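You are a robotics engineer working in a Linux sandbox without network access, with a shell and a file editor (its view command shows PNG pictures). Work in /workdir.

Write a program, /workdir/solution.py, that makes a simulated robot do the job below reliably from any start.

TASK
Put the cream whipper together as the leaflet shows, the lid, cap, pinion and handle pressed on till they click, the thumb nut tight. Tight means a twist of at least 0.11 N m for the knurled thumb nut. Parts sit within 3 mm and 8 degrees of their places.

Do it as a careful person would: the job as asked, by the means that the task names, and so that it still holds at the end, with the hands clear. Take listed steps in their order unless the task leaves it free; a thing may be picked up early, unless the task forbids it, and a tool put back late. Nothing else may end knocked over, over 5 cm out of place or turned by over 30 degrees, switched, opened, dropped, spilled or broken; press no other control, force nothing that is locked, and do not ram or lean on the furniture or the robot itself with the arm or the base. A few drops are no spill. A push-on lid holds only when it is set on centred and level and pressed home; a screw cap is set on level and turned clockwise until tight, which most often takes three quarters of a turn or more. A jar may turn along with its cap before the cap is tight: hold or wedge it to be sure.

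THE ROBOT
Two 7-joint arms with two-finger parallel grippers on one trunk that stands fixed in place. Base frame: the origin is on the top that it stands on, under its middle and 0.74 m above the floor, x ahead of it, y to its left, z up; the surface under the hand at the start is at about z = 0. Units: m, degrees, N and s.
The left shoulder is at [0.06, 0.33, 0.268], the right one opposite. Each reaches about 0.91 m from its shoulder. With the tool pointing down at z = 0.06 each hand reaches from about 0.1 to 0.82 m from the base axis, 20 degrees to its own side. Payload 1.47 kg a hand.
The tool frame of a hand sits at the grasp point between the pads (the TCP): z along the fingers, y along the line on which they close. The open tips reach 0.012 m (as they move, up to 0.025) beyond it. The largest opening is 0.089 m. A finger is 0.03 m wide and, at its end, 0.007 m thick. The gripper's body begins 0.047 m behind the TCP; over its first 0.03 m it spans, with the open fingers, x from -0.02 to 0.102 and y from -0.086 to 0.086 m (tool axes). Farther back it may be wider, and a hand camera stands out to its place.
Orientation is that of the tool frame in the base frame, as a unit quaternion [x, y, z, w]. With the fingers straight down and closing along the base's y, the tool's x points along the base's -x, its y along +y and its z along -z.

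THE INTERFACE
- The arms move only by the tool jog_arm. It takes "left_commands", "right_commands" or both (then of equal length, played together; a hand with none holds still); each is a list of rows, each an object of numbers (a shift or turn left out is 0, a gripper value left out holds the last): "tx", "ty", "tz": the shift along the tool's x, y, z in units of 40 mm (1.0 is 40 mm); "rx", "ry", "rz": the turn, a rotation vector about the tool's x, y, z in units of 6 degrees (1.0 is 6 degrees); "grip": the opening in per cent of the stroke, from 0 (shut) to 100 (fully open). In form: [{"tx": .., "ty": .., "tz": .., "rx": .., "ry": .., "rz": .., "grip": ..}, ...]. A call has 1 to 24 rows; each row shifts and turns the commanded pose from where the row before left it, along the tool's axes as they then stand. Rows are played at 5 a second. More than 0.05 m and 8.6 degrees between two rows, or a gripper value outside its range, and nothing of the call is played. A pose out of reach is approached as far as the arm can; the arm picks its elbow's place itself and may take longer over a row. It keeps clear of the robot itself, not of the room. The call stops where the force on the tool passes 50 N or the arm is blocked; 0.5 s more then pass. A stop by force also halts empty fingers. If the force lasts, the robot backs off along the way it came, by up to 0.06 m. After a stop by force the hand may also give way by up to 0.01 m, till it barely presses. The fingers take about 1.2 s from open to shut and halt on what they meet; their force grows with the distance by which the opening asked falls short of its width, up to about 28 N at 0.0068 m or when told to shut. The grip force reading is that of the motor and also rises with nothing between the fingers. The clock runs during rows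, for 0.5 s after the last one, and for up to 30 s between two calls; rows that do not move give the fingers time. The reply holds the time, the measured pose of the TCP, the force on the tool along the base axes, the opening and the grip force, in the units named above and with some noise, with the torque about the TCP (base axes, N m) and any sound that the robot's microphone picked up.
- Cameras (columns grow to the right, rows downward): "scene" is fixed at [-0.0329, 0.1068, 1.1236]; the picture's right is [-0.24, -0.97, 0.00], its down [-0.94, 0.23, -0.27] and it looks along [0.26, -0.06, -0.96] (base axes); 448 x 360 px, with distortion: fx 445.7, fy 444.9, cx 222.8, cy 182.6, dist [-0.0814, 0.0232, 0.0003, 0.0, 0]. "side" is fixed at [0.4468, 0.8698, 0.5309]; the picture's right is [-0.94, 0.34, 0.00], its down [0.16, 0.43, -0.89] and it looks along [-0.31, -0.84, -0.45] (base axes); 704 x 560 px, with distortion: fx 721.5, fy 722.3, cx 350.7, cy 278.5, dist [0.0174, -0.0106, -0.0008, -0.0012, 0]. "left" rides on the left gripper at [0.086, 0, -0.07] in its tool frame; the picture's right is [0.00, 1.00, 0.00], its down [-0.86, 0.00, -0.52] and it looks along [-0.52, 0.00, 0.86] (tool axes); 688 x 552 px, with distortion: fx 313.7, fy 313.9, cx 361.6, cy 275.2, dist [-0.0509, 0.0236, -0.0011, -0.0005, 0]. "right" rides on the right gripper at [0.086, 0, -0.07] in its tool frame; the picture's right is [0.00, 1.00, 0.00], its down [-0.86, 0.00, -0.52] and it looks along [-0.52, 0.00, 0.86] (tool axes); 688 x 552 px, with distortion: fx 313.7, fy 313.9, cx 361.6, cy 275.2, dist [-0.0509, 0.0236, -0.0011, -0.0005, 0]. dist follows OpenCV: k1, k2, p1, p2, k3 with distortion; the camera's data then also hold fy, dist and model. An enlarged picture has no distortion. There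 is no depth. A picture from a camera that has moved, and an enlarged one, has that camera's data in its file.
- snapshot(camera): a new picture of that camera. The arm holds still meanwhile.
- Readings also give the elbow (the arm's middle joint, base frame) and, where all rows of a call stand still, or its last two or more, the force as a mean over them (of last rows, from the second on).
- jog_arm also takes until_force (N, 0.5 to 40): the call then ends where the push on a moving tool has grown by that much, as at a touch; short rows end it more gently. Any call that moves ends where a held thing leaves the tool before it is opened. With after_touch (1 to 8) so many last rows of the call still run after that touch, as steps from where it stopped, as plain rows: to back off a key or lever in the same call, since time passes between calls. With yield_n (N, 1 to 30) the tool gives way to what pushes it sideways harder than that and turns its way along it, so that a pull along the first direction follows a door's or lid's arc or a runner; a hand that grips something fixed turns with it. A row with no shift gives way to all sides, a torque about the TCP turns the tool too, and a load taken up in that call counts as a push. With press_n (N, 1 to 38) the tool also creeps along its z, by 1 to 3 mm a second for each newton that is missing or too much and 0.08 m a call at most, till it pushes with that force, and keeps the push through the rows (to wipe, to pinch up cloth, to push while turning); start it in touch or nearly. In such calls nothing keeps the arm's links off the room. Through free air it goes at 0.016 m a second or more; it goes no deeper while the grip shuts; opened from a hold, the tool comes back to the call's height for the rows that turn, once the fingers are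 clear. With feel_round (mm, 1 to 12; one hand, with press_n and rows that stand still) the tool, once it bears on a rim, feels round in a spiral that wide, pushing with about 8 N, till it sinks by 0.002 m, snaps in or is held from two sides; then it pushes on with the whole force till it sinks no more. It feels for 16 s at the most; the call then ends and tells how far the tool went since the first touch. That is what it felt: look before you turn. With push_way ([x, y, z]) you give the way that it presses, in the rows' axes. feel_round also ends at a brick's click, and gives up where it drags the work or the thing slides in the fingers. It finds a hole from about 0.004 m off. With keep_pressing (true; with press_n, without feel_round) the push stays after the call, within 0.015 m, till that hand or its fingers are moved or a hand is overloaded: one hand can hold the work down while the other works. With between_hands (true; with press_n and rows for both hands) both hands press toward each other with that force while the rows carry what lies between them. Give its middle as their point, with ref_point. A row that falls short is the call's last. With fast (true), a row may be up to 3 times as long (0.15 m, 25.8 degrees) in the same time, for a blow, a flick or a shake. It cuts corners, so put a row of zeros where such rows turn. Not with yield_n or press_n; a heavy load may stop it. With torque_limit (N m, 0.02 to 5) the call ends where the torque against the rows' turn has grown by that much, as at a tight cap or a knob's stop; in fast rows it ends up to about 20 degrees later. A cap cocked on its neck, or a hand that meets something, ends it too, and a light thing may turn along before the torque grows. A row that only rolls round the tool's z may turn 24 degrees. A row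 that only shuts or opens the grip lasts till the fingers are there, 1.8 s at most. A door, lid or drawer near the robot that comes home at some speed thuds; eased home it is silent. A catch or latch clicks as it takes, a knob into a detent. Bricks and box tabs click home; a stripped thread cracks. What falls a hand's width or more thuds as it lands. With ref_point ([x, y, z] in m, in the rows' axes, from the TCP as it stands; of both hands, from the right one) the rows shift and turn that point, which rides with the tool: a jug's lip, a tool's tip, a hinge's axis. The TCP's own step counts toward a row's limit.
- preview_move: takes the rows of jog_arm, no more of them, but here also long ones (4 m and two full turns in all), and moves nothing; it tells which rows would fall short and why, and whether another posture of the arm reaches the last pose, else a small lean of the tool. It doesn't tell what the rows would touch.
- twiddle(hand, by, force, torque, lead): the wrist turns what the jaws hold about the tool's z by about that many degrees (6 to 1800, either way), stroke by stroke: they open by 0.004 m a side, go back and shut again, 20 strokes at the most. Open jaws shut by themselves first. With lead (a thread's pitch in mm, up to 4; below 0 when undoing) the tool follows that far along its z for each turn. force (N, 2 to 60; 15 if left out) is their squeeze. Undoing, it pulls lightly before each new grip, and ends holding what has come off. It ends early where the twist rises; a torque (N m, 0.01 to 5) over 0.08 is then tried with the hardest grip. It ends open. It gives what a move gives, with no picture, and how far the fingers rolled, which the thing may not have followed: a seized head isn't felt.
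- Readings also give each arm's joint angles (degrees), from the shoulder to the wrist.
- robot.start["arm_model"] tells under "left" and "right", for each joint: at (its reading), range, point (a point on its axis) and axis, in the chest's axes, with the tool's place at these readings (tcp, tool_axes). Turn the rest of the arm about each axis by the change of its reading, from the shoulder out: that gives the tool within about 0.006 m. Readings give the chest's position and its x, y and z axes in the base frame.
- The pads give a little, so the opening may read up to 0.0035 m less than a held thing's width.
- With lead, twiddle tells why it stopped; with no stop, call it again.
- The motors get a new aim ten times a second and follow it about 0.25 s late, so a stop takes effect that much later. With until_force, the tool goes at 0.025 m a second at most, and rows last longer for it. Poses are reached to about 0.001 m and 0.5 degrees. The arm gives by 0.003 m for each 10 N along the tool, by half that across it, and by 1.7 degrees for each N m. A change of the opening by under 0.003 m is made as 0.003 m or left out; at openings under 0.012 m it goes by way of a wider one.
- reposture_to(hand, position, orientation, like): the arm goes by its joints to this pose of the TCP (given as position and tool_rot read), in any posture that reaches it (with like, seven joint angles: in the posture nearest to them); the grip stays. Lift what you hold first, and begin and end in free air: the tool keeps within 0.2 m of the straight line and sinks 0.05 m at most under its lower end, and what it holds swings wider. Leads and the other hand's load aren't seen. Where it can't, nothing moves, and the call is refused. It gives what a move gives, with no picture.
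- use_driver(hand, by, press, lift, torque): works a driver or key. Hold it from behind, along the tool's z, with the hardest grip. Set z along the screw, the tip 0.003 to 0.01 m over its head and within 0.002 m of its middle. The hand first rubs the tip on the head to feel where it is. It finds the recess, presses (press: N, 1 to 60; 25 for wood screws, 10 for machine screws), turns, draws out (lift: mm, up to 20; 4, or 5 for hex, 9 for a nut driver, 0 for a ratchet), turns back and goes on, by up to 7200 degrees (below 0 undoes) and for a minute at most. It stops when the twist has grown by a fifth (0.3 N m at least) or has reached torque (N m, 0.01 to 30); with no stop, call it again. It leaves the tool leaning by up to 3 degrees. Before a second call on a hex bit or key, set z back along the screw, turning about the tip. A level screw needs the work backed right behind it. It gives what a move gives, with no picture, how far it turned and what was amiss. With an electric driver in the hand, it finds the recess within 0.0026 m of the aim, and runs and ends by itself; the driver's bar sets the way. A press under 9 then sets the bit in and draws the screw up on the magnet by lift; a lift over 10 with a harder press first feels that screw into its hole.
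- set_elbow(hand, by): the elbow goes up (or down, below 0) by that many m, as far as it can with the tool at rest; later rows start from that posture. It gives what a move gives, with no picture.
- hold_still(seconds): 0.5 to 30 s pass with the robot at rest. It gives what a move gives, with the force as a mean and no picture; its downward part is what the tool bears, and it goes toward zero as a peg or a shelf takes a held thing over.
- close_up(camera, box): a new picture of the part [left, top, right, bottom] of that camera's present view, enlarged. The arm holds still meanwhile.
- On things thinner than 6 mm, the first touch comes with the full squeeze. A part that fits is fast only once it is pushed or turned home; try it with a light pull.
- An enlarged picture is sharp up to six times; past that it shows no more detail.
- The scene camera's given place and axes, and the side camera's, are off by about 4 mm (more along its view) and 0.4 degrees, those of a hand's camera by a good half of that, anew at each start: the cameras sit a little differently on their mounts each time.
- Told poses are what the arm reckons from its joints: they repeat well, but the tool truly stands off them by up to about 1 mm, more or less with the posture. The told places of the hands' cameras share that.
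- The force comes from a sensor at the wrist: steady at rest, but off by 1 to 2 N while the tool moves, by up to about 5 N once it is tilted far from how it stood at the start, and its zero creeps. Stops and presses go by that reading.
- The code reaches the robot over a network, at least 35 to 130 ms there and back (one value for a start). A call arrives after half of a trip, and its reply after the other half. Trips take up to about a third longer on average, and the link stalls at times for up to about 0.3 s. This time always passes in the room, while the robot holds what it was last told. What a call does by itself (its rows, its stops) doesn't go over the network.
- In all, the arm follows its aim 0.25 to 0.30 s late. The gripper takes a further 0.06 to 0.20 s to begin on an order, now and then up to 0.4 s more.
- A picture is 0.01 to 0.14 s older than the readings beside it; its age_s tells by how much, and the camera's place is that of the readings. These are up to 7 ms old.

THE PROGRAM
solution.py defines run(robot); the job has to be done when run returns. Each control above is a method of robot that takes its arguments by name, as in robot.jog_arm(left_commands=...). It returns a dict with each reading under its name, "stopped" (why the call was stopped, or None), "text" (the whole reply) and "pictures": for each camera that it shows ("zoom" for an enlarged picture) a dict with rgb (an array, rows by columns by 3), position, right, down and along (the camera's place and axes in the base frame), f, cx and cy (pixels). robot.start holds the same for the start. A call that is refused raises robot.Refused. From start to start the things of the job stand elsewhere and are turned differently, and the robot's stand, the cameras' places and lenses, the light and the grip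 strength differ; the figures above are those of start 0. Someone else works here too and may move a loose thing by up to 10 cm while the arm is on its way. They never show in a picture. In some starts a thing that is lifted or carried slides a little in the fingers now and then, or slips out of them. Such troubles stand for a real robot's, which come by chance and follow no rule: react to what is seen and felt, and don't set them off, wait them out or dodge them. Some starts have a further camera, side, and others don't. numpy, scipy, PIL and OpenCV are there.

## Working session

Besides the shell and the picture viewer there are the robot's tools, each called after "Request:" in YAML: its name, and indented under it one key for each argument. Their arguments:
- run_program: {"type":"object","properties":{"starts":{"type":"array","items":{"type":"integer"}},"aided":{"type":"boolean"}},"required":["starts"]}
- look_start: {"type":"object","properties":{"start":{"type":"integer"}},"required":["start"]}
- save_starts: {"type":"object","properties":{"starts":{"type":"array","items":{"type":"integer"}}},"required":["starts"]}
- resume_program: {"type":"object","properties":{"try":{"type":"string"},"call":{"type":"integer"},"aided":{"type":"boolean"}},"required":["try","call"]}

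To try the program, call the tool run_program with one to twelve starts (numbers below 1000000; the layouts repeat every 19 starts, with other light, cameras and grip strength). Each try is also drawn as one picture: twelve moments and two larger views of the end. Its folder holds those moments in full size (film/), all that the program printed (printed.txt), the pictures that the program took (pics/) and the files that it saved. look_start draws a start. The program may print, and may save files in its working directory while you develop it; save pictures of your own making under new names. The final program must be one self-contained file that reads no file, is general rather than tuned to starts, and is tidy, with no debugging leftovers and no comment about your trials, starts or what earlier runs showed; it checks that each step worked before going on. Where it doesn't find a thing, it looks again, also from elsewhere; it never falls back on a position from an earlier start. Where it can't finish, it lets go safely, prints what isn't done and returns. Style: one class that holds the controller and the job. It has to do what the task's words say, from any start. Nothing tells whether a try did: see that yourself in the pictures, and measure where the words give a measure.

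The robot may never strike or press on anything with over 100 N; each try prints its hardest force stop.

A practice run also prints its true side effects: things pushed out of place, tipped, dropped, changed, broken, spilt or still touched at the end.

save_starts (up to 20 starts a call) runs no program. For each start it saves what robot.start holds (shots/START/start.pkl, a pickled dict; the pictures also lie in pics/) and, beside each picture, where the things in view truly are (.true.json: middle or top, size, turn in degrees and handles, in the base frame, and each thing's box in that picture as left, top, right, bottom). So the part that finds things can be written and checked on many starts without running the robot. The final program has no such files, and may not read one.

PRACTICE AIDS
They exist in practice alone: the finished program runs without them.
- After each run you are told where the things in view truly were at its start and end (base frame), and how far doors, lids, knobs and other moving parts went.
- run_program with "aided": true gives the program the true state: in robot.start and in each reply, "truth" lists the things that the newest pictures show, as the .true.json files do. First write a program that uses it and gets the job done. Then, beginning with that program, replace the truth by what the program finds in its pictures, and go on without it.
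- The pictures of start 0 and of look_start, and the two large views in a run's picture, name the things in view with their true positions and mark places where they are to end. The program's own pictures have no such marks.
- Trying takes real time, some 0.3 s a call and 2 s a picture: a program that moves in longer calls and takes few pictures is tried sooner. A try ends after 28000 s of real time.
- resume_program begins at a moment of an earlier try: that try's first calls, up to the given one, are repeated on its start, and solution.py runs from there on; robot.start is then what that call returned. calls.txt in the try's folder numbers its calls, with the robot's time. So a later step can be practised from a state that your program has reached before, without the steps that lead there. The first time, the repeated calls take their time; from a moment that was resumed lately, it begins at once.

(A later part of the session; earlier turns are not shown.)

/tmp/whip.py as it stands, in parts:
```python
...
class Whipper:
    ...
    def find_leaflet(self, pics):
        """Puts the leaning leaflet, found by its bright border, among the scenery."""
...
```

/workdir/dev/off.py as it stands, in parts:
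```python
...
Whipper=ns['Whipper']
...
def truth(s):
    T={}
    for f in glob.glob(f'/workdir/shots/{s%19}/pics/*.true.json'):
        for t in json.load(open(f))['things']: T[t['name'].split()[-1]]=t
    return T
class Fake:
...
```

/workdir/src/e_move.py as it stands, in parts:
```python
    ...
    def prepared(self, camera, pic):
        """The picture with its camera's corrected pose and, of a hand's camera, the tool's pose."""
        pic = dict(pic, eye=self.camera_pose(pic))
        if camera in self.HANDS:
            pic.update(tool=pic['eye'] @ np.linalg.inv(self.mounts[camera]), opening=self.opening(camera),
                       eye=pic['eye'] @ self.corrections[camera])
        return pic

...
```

```bash
cd /workdir && cat dev/mk.sh dev/tail.py dev/e11.py dev/e12.py dev/e10.py dev/ov.py dev/off.py dev/t_ident.py dev/t_plan.py; ls runs
```

```text
#!/bin/bash
# mk.sh experiment.py : solution.py = class + dev tail + experiment
cd /workdir; cat src/*.py dev/tail.py $1 > solution.py; python3 -m py_compile solution.py


import json, time
np.set_printoptions(precision=2, suppress=True, linewidth=200)
class Dev(Whipper):
    count = 0
    def keep(self, pic, tag='', **extra):
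        self.count += 1
        name = 'k%03d_%s' % (self.count, tag)
        cv2.imwrite(name + '.png', pic['rgb'][..., ::-1])
        d = {k: v for k, v in {**pic, **extra}.items() if k != 'rgb' and isinstance(k, str)}
        json.dump(d, open(name + '.json', 'w'), default=lambda v: v.tolist())
        return name
    def from_truth(self):
        for t in self.robot.start['truth']:
            n = t['name'].split()[-1]
            if n in self.TURNED:
                self.parts[n] = self.pose([*t['centre'][:2], 0], t['yaw'])
                if t['tilt'] > 20:
                    self.parts[n] = self.pose(t['centre'], t['yaw'], t['tilt']) @ self.pose([0, 0, -self.height(n) / 2])
            elif n == 'leaflet':
                u, v = np.meshgrid(np.linspace(-.21, .21, 22), np.linspace(0, 1, 17))
                P = self.put(self.pose([*t['centre'][:2], 0], t['yaw']), np.c_[u.ravel(), (v.ravel() - .5) * .193, v.ravel() * .265])
                self.scenery['leaflet'] = np.c_[P, np.full(len(P), .014)]
    def note(self, tag, pic, things, share, colour=None):
        n, T = things[0]
        name = self.keep(pic, tag + '_' + n, things=things, share=share, others=self.in_view([n for n, _ in things]))
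        line = f'{name} share {share:.2f} at {T[:3, 3] * 1000} lean {self.lean(T):.1f} yaw {self.yaw(T):.1f}'
        if tag == 'load':
            a, b = self.held[2], np.linalg.inv(pic['tool']) @ T
            line += f' own {b[:3, 3] * 1000} change {(b[:3, 3] - a[:3, 3]) * 1000} rot {np.degrees(Rotation.from_matrix(b[:3, :3] @ a[:3, :3].T).as_rotvec())}'
        print(line)
    def tell(self, hand, tag=''):
        s = self.state
        print(' ', tag, hand[0], 't', s['t'], 'F', s[hand + '_wrist_force'], 'M', s[hand + '_ft_torque'], 'w', s[hand + '_grip_width'])
    def miss(self, name, goal, tag):
        hand = self.held[0]
        self.tell(hand, f'{tag} {name} miss {(self.where(name)[:3, 3] - goal[:3, 3]) * 1000} aim-off {(self.tool(hand) - self.aims[hand])[:3, 3] * 1000} tilt {180 - self.lean(self.tool(hand)):.0f}')
    calls = 0
    def call(self, control, **arguments):
        self.calls += 1
        try:
            reply = super().call(control, **arguments)
        except self.robot.Refused as e:
            print('REFUSED', control, {k: np.round(v, 3) if k in ('position', 'like', 'orientation') else v for k, v in arguments.items() if 'commands' not in k}, e)
            raise
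        extra = [l for l in reply['text'].split('\n') if l and not l.startswith(('left_', 'right_', 'chest', 't:', 'left joints', 'right joints'))]
        extra = [l.split('; the commanded pose now')[0].replace('the force on the tool changed by as much as was asked', 'touch') for l in extra]
        if control == 'preview_move': extra = [l[:200] for l in extra if 'short' in l]
        if control not in ('snapshot', 'close_up') and (reply.get('stopped') or extra): print('   >', self.calls, control, self.state['t'], extra)
        return reply
    def dump(self, tag):
        import pickle
        pickle.dump({k: v for k, v in self.__dict__.items() if k not in ('robot', 'state', 'cells', 'skins')}, open(f'state_{tag}.pkl', 'wb'))
        print('== dump', tag, 'call', self.calls)
def resumed(robot, path):
    import pickle
    w = Dev.__new__(Dev); w.__dict__.update(pickle.load(open('/workdir/runs/' + path + '.pkl', 'rb')))
    w.robot, w.state = robot, dict(robot.start)
    w.skins = {name: w.skin(name) for name in w.TURNED}
    w.cells = np.stack(np.meshgrid(np.arange(-.1, .75, w.CELL), np.arange(-.64, .68, w.CELL), [0]), -1)[:, :, 0]
    return w
import sys
sys.stdout = open('log.txt', 'w', buffering=1)
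def run(robot):
    w = Dev(robot); w.from_truth(); w.built = ['jar']
    w.park('left'); w.park('right')
    for h in w.HANDS: w.calibrate(h)
    for name in list(w.STEPS)[:4]:
        w.dump(name)
        while True:
            way, P = w.plan(name, w.barred)
            w.pick(name, way)
            if P is None: break
            w.lay_down(P)
        goal = w.slide_on(); hand = w.held[0]
        w.keep(w.snapshot(hand), 'down')
        w.let_go()
        pic = w.close_up(hand, [(name, goal)], .012)
        P, share = w.fit(pic, [(name, goal)], .004, [1, 1, 5, 3, 3, 5 * (name in w.PERIODS)])
        w.note('seated', pic, [(name, P)], share); print('  seated off', (P - goal)[:3, 3] * 1000)
        w.parts[name] = goal
        if name in ('lid', 'cap', 'pinion', 'handle'): w.press_home(name)
        w.built.append(name)
    w.dump('end')
def run(robot):
    w = resumed(robot, '019_start8/state_spacer'); w.clicked = False
    w.aims['left'] = w.tool('left')
    for name in list(w.STEPS)[5:8]:
        w.dump(name)
        while True:
            way, P = w.plan(name, w.barred)
            w.pick(name, way)
            if P is None: break
            w.lay_down(P)
        goal = w.slide_on(); hand = w.held[0]
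        if name == 'nut':
            w.dump('onstud')
            for i in range(6):
                r = w.call('twiddle', hand=hand, by=1080, lead=1.0, torque=.14, force=20)
                w.miss(name, goal, 'twiddled')
                w.keep(w.close_up(hand, [(name, w.where(name))], .012), 'twiddled')
                print([ (t['centre'], t['yaw']) for t in w.state['truth'] if t['name'].endswith(('nut', 'lid'))])
                if r['stopped']: break
            break
        w.let_go()
        print(w.check_seated(name))
        w.built.append(name)
    w.dump('end')
def run(robot):
    w = Dev(robot)
    w.scenery['roof'] = np.array([(x, y, .25, .017) for x in np.arange(.38, .8, .03) for y in np.arange(-.4, .5, .03)])
    w.park('left'); w.park('right')
    p = w.snapshot('scene'); w.keep(p, 'scene', truth=w.state['truth'])
    for hand, side in (('left', 1), ('right', -1)):
        for x, y, z, yaw in ((.30, .34, .34, 0), (.27, .05 if side > 0 else .1, .34, 0)):
            o = w.approach([dict(hand=hand, tool=w.tool_pose((x, y * side, z), yaw + d, 28), opening=.089, back=0, cost=abs(d) / 30) for d in range(-30, 31, 15)])
            if not o: print('none', hand, x, y); continue
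            p = w.snapshot(hand); tr = w.state['truth']; w.keep(p, 'wide', truth=tr, hand=hand)
            for t in tr:
                n = t['name'].split()[-1]
                if n in w.TURNED and abs(t['centre'][1] - y * side) < .17:
                    T = w.pose([*t['centre'][:2], 0])
                    w.keep(w.close_up(hand, [(n, T)], .03), 'zoom_' + n, truth=t, hand=hand)
# ov.py out cols scale files... : overlays of the noted fits
from off import *
out,cols,sc=sys.argv[1],int(sys.argv[2]),float(sys.argv[3]); ims=[]
for f in sys.argv[4:]:
    p=load(f); th=[(n,np.array(T)) for n,T in p.get('things',[])]; ot=[(n,np.array(T)) for n,T in p.get('others',[])]
    tag='/'.join(f.split('/')[-2:])[:-4]+(' %.2f'%p['share'] if 'share' in p else '')
    if th: im=overlay(p,th,ot,1,text=tag)
    else:
        im=cv2.rotate(p['rgb'][...,::-1].copy(),cv2.ROTATE_180); cv2.putText(im,tag,(3,14),0,.45,(0,255,255),1)
    ims.append(cv2.resize(im,None,fx=sc,fy=sc,interpolation=cv2.INTER_AREA))
cv2.imwrite(out,vis.mont(ims,cols))
# offline access to the class
import sys,glob,json,pickle,numpy as np,cv2
sys.path.insert(0,'/workdir/dev')
import vis
from scipy.spatial.transform import Rotation
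np.set_printoptions(precision=2,suppress=True,linewidth=200)
ns={}
src=''.join(open(f).read() for f in sorted(glob.glob('/workdir/src/*.py')))
open('/tmp/whip.py','w').write(src)
exec(compile(src,'/tmp/whip.py','exec'),ns)
Whipper=ns['Whipper']
W=Whipper.__new__(Whipper)
def load(n):
    p=vis.load(n)
    for k in ('eye','tool'):
        if k in p: p[k]=np.array(p[k])
    if 'eye' not in p:
        T=np.eye(4);T[:3,:3]=Rotation.from_matrix(np.c_[p['right'],p['down'],p['along']]).as_matrix();T[:3,3]=p['position'];p['eye']=T
    return p
def overlay(pic,things,others=(),scale=1,crop=False,text=''):
    im=cv2.resize(pic['rgb'][...,::-1].copy(),None,fx=scale,fy=scale,interpolation=cv2.INTER_CUBIC)
    P,t=W.outline(pic,things,others)
    if len(P):
        q,n=W.in_picture(pic,P,t); o,c=W.edge_offsets(pic,q,n,3)
        for a,oo,cc in zip(q,o,c):
            col=(0,255,0) if cc>.5 and abs(oo)<2 else (255,0,255)
            cv2.circle(im,tuple(np.round(((a+.5)*scale-.5)*16).astype(int)),14,col,-1,cv2.LINE_AA,4)
        if crop:
            a=np.maximum((q.min(0)-20)*scale,0).astype(int);b=((q.max(0)+20)*scale).astype(int); im=im[a[1]:b[1],a[0]:b[0]].copy()
    im=cv2.rotate(im,cv2.ROTATE_180)
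    cv2.putText(im,text,(3,14),0,.45,(0,255,255),1)
    return im
def truth(s):
    T={}
    for f in glob.glob(f'/workdir/shots/{s%19}/pics/*.true.json'):
        for t in json.load(open(f))['things']: T[t['name'].split()[-1]]=t
    return T
class Fake:
    Refused=Exception
    def __init__(s,n): s.start=pickle.load(open(f'/workdir/shots/{n}/start.pkl','rb'))
def world(n):
    w=Whipper(Fake(n))
    for k,t in truth(n).items():
        if k in w.TURNED and k not in ('bowl',):
            w.parts[k]=w.pose([*t['centre'][:2],0],t['yaw'])
            if t['tilt']>20: w.parts[k]=w.pose(t['centre'],t['yaw'],t['tilt'])@w.pose([0,0,-w.height(k)/2])
        elif k=='leaflet':
            u, v = np.meshgrid(np.linspace(-.21, .21, 22), np.linspace(0, 1, 17))
            P = w.put(w.pose([*t['centre'][:2], 0], t['yaw']), np.c_[u.ravel(), (v.ravel() - .5) * .193, v.ravel() * .265])
            w.scenery['leaflet'] = np.c_[P, np.full(len(P), .014)]
    return w
from off import *
import time,collections
from multiprocessing import Pool
def one(s):
    out=[]
    w=Whipper(Fake(s%19)); tr=truth(s); log=[]
    w.note=lambda tag,pic,th,share,col=0: log.append((th[0][0],round(w.lean(th[0][1])),share,col,th[0][1]))
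    for f in sorted(glob.glob(f'runs/014_start{s}/k*.png')):
        p=load(f)
        if 'wide' in f:
            wide=p; clear=w.uncovered(p); tones=w.against_table(p,clear); continue
        if 'zoom' not in f: continue
        n=f.split('_')[-1][:-4]; c=np.array([*p['truth']['centre'][:2],0])
        sp=[x for x in w.patches(wide,tones,clear,n) if np.linalg.norm(x[2]-c)<.04]
        if not sp: out.append((n,f,None)); continue
        log.clear(); t0=time.time()
        sc,m,T=w.identify(p,wide,tones,w.SMALL if n in w.SMALL else [n],sp[0][2])
        sco=sorted([(round(float(sh*min(1,.6+co)*(1 if l==w.RESTS.get(a,(0,))[0] else .85)),2),a,l) for a,l,sh,co,_ in log if sh*min(1,.6+co)*(1 if l==w.RESTS.get(a,(0,))[0] else .85)>=0])[::-1]
        out.append((n,f,m,sco[:2],np.linalg.norm(w.middle(m,T)[:2]-c[:2])*1e3,(w.yaw(T)-p['truth']['yaw']+180)%360-180,time.time()-t0,sp[0][0],np.linalg.norm(sp[0][2]-c)*1e3))
    return out
cv2.setNumThreads(1)
R=sum(Pool(2).map(one,range(19,29)),[])
for n in W.LOOKS:
    r=[x for x in R if x[0]==n]; ok=[x for x in r if x[2]]
    if not ok: continue
    print(n,len(r),'nospot',[x[1][14:22] for x in r if not x[2]],'scores',np.sort([x[3][0][0] for x in ok]),'err',np.max([x[4] for x in ok]).round(1),'spoterr',np.max([x[8] for x in ok]).round(),'t',np.mean([x[6] for x in ok]).round(1))
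    if n in W.SMALL: print('    second',sorted([x[3][1] for x in ok])[-4:])
    for x in ok:
        if x[2]!=n or x[4]>6 or x[3][0][2]!={'pinion':90,'handle':86}.get(n,0) or n in('lid','wheel') and abs(x[5])>3: print('   BAD',x)
from off import *
import time,sys
from multiprocessing import Pool
def one(n):
    w=world(n); w.built=['jar']; out=[f'layout {n}']
    for name in w.STEPS:
        t0=time.time()
        if name=='dasher' and n==1: w.parts[name]=w.pose((.172,.247,0))
        if name in('pinion','handle') and len(sys.argv)>2: w.parts[name]=w.pose(w.middle(name,w.parts[name])*[1,1,0],float(sys.argv[2])*(n+1))@w.resting(name,(0,0,0),w.RESTS[name][0])
        line=''
        try:
            for k in range(3):
                way,P=w.plan(name,[])
                own=way['hold']['own']; tool=w.parts[name]@np.linalg.inv(own)
                line+=f" {way['hand'][0]}{180-w.lean(tool):.0f}"
                if P is None: break
                line+=f'>({P[0,3]:.2f},{P[1,3]:.2f},L{w.lean(P):.0f})'; w.parts[name]=P
            balls=w.obstacles([name])
            o=next(w.ranked(w.seatings(way['hand'],name,own),balls))
            line+=f"/{180-w.lean(o['tool']):.0f}"+(f" s{o['short']*1e3:.1f}" if o['short'] else '')
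            w.parts[name]=w.seat(name)@w.pose(yaw=o['turn'])
        except w.Setback as e:
            line+=' FAIL'; w.parts[name]=w.seat(name)
        w.built.append(name)
        out.append(f'{name[:3]}{line} {time.time()-t0:.0f}s')
    print(' | '.join(out),flush=True)
Pool(2).map(one,eval(sys.argv[1]),1)
002_start0
003_start0
004_start8
005_start8
006_start8
007_start8
008_start1
009_start1
010_start1
011_start1
012_start1
013_start0
014_start19
014_start20
014_start21
014_start22
014_start23
014_start24
014_start25
014_start26
014_start27
014_start28
015_start8
016_start8
017_start8
018_start8
019_start8
020_start8
021_start8
```

```bash
cd /workdir && cat runs/021_start8/log.txt | cut -c1-260 | tail -70; ls runs/021_start8 runs/021_start8/film
```

```text
== dump spacer call 243
k047_measure_spacer share 0.93 at [ 492.96 -295.36   -0.13] lean 0.0 yaw -62.0
  gripped spacer off [-0.13 -0.22 -0.05] tilt 0 r t 399.1 F [-0.3, 0.2, 0.3] M [-0.04, -0.05, 0.0] w 0.0188
k048_load_spacer share 0.79 at [ 493.43 -295.01   39.62] lean 0.2 yaw -62.0 own [ 0.16 -0.05 27.3 ] change [ 0.29 -0.05 -0.03] rot [ 0.08 -0.14  0.  ]
k049_load_spacer share 0.77 at [317.3  -39.3  205.57] lean 0.2 yaw -4.6 own [ 0.15 -0.06 27.31] change [-0.01 -0.01  0.01] rot [-0.04  0.01 -0.  ]
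k050_whipper_lid share 0.67 at [285.2   -8.2  102.38] lean 0.1 yaw -43.7
k051_load_spacer share 0.77 at [318.6  -40.25 168.47] lean 0.2 yaw -3.6 own [ 0.15 -0.06 27.31] change [-0.01 -0.    0.01] rot [ 0.02 -0.01 -0.  ]
k052_pin_lid share 0.72 at [284.95  -8.02 102.47] lean 0.1 yaw -43.7
      pin moved [-0.25  0.18  0.09]
  lined up spacer miss [-0.1  -0.26 42.83] aim-off [-0.07 -0.19  0.33] tilt 0 r t 412.4 F [-0.5, 0.2, 0.6] M [-0.03, -0.08, 0.01] w 0.0188
   > 267 jog_arm 416.9 ['stopped in row 18 (right hand): touch']
  touch spacer miss [0.3  0.04 0.03] aim-off [0. 0. 0.] tilt 0 r t 416.9 F [0.0, 0.1, 0.6] M [-0.04, 0.01, 0.01] w 0.0188
k053_whipper_lid share 0.70 at [285.1   -7.98 102.48] lean 0.2 yaw -43.7
k054_seated_spacer share 0.89 at [318.56 -39.56 116.17] lean 0.3 yaw -3.5
  seated off [0.24 0.17 0.07] yaw 40.187374422789794
True
== dump wheel call 272
k055_measure_wheel share 0.67 at [ 367.14 -367.25    0.46] lean 0.0 yaw 160.1
  gripped wheel off [-0.25 -0.27  0.26] tilt 0 r t 433.1 F [-0.6, 0.2, 0.4] M [-0.11, -0.08, 0.0] w 0.0188
k056_load_wheel share 0.75 at [ 367.65 -367.42   40.99] lean 0.2 yaw 160.1 own [-0.05 -0.09 33.3 ] change [ 0.2  -0.09 -0.35] rot [ 0.14 -0.25  0.11]
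k057_load_wheel share 0.72 at [319.44 -40.23 239.85] lean 0.2 yaw -43.5 own [-0.02 -0.12 33.27] change [ 0.02 -0.03 -0.03] rot [0.07 0.02 0.01]
k058_whipper_lid share 0.50 at [285.27  -8.61 102.22] lean 0.2 yaw -43.4
k059_load_wheel share 0.71 at [319.01 -41.08 168.56] lean 0.1 yaw -43.6 own [ 0.   -0.12 33.27] change [ 0.02  0.   -0.  ] rot [-0.05  0.05  0.02]
  lined up wheel miss [-0.14 -0.03 33.5 ] aim-off [-0.16 -0.09 -0.  ] tilt 0 r t 449.8 F [-0.1, 0.3, -0.8] M [-0.05, -0.02, 0.01] w 0.0188
   > 294 jog_arm 452.2 ['stopped in row 9 (right hand): touch']
  touch wheel miss [-0.34  0.47 17.8 ] aim-off [0. 0. 0.] tilt 0 r t 452.2 F [-0.1, 0.2, -1.1] M [-0.03, -0.02, 0.0] w 0.0188
  pushed wheel miss [-0.25  0.5   1.1 ] aim-off [0. 0. 0.] tilt 0 r t 454.9 F [-0.8, 0.4, 5.2] M [-0.16, -0.03, 0.01] w 0.0188
k060_whipper_lid share 0.63 at [285.25  -8.39 102.41] lean 0.1 yaw -43.7
k061_seated_wheel share 0.63 at [318.92 -40.24 125.99] lean 0.1 yaw -43.5
  seated off [ 0.43 -0.1   1.01] yaw 0.1698173127630721
True
== dump nut call 300
k062_measure_nut share 0.71 at [ 208.03 -187.38    0.02] lean 0.0 yaw 2.0
  gripped nut off [-1.07  0.05 -0.01] tilt 0 l t 478.4 F [-0.2, 0.5, 0.0] M [-0.07, 0.01, 0.01] w 0.0248
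k063_load_nut share 0.87 at [ 207.54 -187.97   40.  ] lean 0.3 yaw 1.9 own [ 0.52 -0.56 31.89] change [ 1.59 -0.56 -0.3 ] rot [-0.28 -0.07 -0.  ]
k064_load_nut share 0.84 at [316.13 -41.54 204.56] lean 0.2 yaw -43.9 own [ 0.55 -0.58 31.87] change [ 0.03 -0.02 -0.02] rot [-0.01  0.09 -0.  ]
k065_whipper_lid share 0.57 at [285.07  -8.61 102.46] lean 0.1 yaw -43.6
k066_load_nut share 0.86 at [316.43 -41.66 168.75] lean 0.2 yaw -43.8 own [ 0.53 -0.59 31.85] change [-0.02 -0.02 -0.02] rot [ 0.04 -0.08  0.  ]
k067_pin_lid share 0.55 at [285.03  -8.62 102.67] lean 0.1 yaw -43.6
      pin moved [-0.04 -0.01  0.21]
  lined up nut miss [-0.14 -0.52 16.42] aim-off [-0.04 -0.5  -0.07] tilt 0 l t 491.8 F [-0.6, 0.3, -0.4] M [-0.04, -0.09, 0.01] w 0.0248
   > 324 jog_arm 493.3 ['stopped in row 4 (left hand): touch']
  touch nut miss [ 0.36 -0.42 12.62] aim-off [0. 0. 0.] tilt 0 l t 493.3 F [-0.2, 0.6, -0.4] M [0.05, -0.02, 0.01] w 0.0248
== dump onstud call 324
   > 325 twiddle 556.9 ['fingers rolled: 1060.0', 'strokes: 7']
  twiddled nut miss [-0.2  -0.03  8.93] aim-off [ 0.8  1.2 -3.7] tilt 1 l t 556.9 F [-0.1, -0.2, -0.6] M [0.04, -0.01, 0.0] w 0.0379
[([0.285, -0.008, 0.13], -44.0), ([0.318, -0.04, 0.155], -23.0)]
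   > 327 twiddle 619.2 ['fingers rolled: 900.0', 'strokes: 6']
  twiddled nut miss [-0.45  0.57  6.73] aim-off [ 0.9  1.6 -5.9] tilt 0 l t 619.2 F [0.0, 0.4, -0.5] M [-0.07, 0.0, 0.01] w 0.0377
[([0.285, -0.008, 0.13], -44.0), ([0.319, -0.04, 0.152], 158.0)]
   > 329 twiddle 655.4 ['fingers rolled: 310.0', 'strokes: 4', 'stopped: the twist at the wrist rose to the torque asked for']
  twiddled nut miss [ 0.38 -0.55  5.14] aim-off [ 1.3  1.1 -7.5] tilt 1 l t 655.4 F [-0.2, 0.3, -0.1] M [-0.05, -0.03, 0.01] w 0.0372
[([0.285, -0.008, 0.13], -44.0), ([0.318, -0.04, 0.151], 168.0)]
== dump end call 330
runs/021_start8:
calls.txt
film
film.png
k047_measure_spacer.json
k047_measure_spacer.png
k048_load_spacer.json
k048_load_spacer.png
k049_load_spacer.json
k049_load_spacer.png
k050_whipper_lid.json
k050_whipper_lid.png
k051_load_spacer.json
k051_load_spacer.png
k052_pin_lid.json
k052_pin_lid.png
k053_whipper_lid.json
k053_whipper_lid.png
k054_seated_spacer.json
k054_seated_spacer.png
k055_measure_wheel.json
k055_measure_wheel.png
k056_load_wheel.json
k056_load_wheel.png
k057_load_wheel.json
k057_load_wheel.png
k058_whipper_lid.json
k058_whipper_lid.png
k059_load_wheel.json
k059_load_wheel.png
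k060_whipper_lid.json
k060_whipper_lid.png
k061_seated_wheel.json
k061_seated_wheel.png
k062_measure_nut.json
k062_measure_nut.png
k063_load_nut.json
k063_load_nut.png
k064_load_nut.json
k064_load_nut.png
k065_whipper_lid.json
k065_whipper_lid.png
k066_load_nut.json
k066_load_nut.png
k067_pin_lid.json
k067_pin_lid.png
k068_twiddled.json
k068_twiddled.png
k069_twiddled.json
k069_twiddled.png
k070_twiddled.json
k070_twiddled.png
log.txt
pics
printed.txt
solution.py
state_end.pkl
state_nut.pkl
state_onstud.pkl
state_spacer.pkl
state_wheel.pkl

runs/021_start8/film:
00_379s.png
01_400s.png
02_400s.png
03_422s.png
04_445s.png
05_470s.png
06_470s.png
07_557s.png
08_619s.png
09_655s.png
10_655s.png
11_656s.png
```

View /workdir/start0/pics/000_side.png

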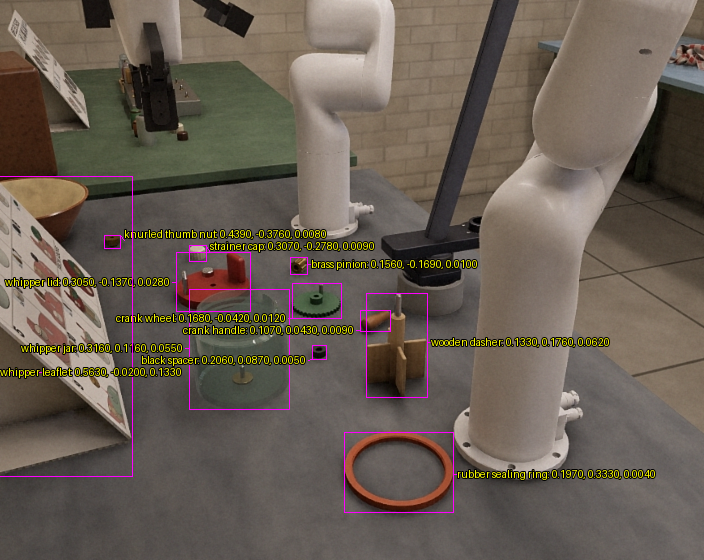

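```bash
cd /workdir && export OMP_NUM_THREADS=1 OPENBLAS_NUM_THREADS=1 && cat > dev/t_leaf.py <<'EOF'
from off import *
import time,io,contextlib
from multiprocessing import Pool
def one(n):
    w=Whipper(Fake(n)); t=truth(n)['leaflet']; out=f'{n} true {t["centre"][:2]} {t["yaw"]} '
    for cams in (('scene','left','right'),):
        pics=[w.prepared(c,p) for c,p in w.robot.start['pictures'].items() if c in cams]
        s=io.StringIO(); t0=time.time(); w.scenery={}
        with contextlib.redirect_stdout(s): w.find_leaflet(pics)
        out+=' | '+s.getvalue().strip()+f' {time.time()-t0:.1f}s'
    b=truth(n).get('bowl'); 
    return out+f' bowl {b["centre"] if b else None}'
cv2.setNumThreads(1)
print('\n'.join(Pool(2).map(one,range(19))))
EOF
python3 dev/t_leaf.py
```

```text
0 true [0.563, -0.02] -87.0  | leaflet 23.033527 [ 0.56 -0.02] 3.0000000000000004 2.7s bowl None
1 true [0.608, 0.083] -93.0  | leaflet 25.886255 [0.61 0.08] -3.0000000000000004 2.7s bowl None
2 true [0.512, 0.164] -91.0  | leaflet 18.012306 [0.51 0.16] -0.0 2.7s bowl None
3 true [0.663, -0.037] -84.0  | leaflet 25.355366 [ 0.66 -0.04] 6.000000000000001 2.7s bowl None
4 true [0.631, 0.18] -97.0  | leaflet 15.865677 [0.63 0.18] -6.000000000000001 2.5s bowl None
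5 true [0.663, 0.041] -105.0  | leaflet 21.292767 [0.66 0.04] -15.000000000000002 2.8s bowl None
6 true [0.58, -0.043] -84.0  | leaflet 21.510258 [ 0.57 -0.04] 6.000000000000001 2.6s bowl None
7 true [0.673, 0.252] -100.0  | leaflet 17.614113 [0.67 0.25] -9.0 2.5s bowl None
8 true [0.66, 0.184] -93.0  | leaflet 24.68579 [0.65 0.18] -3.0000000000000004 2.7s bowl None
9 true [0.647, -0.045] -86.0  | leaflet 18.476877 [ 0.65 -0.04] 3.0000000000000004 2.8s bowl None
10 true [0.671, -0.034] -92.0  | leaflet 19.273994 [ 0.67 -0.03] -3.0000000000000004 2.6s bowl None
11 true [0.625, -0.114] -90.0  | leaflet 25.089287 [ 0.62 -0.12] -0.0 2.9s bowl None
12 true [0.599, -0.071] -93.0  | leaflet 23.202435 [ 0.6  -0.07] -3.0000000000000004 2.7s bowl None
13 true [0.668, -0.079] -73.0  | leaflet 23.11013 [ 0.67 -0.08] 15.000000000000002 2.7s bowl None
14 true [0.686, -0.014] -92.0  | leaflet 19.773663 [ 0.68 -0.01] -0.0 2.7s bowl None
15 true [0.621, -0.018] -87.0  | leaflet 20.450592 [ 0.61 -0.02] 3.0000000000000004 2.8s bowl None
16 true [0.687, 0.098] -82.0  | leaflet 21.45716 [0.69 0.09] 9.0 2.9s bowl None
17 true [0.584, -0.009] -90.0  | leaflet 20.146362 [ 0.58 -0.02] -0.0 2.8s bowl None
18 true [0.642, 0.224] -91.0  | leaflet 20.269836 [0.64 0.22] -0.0 2.6s bowl None
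```

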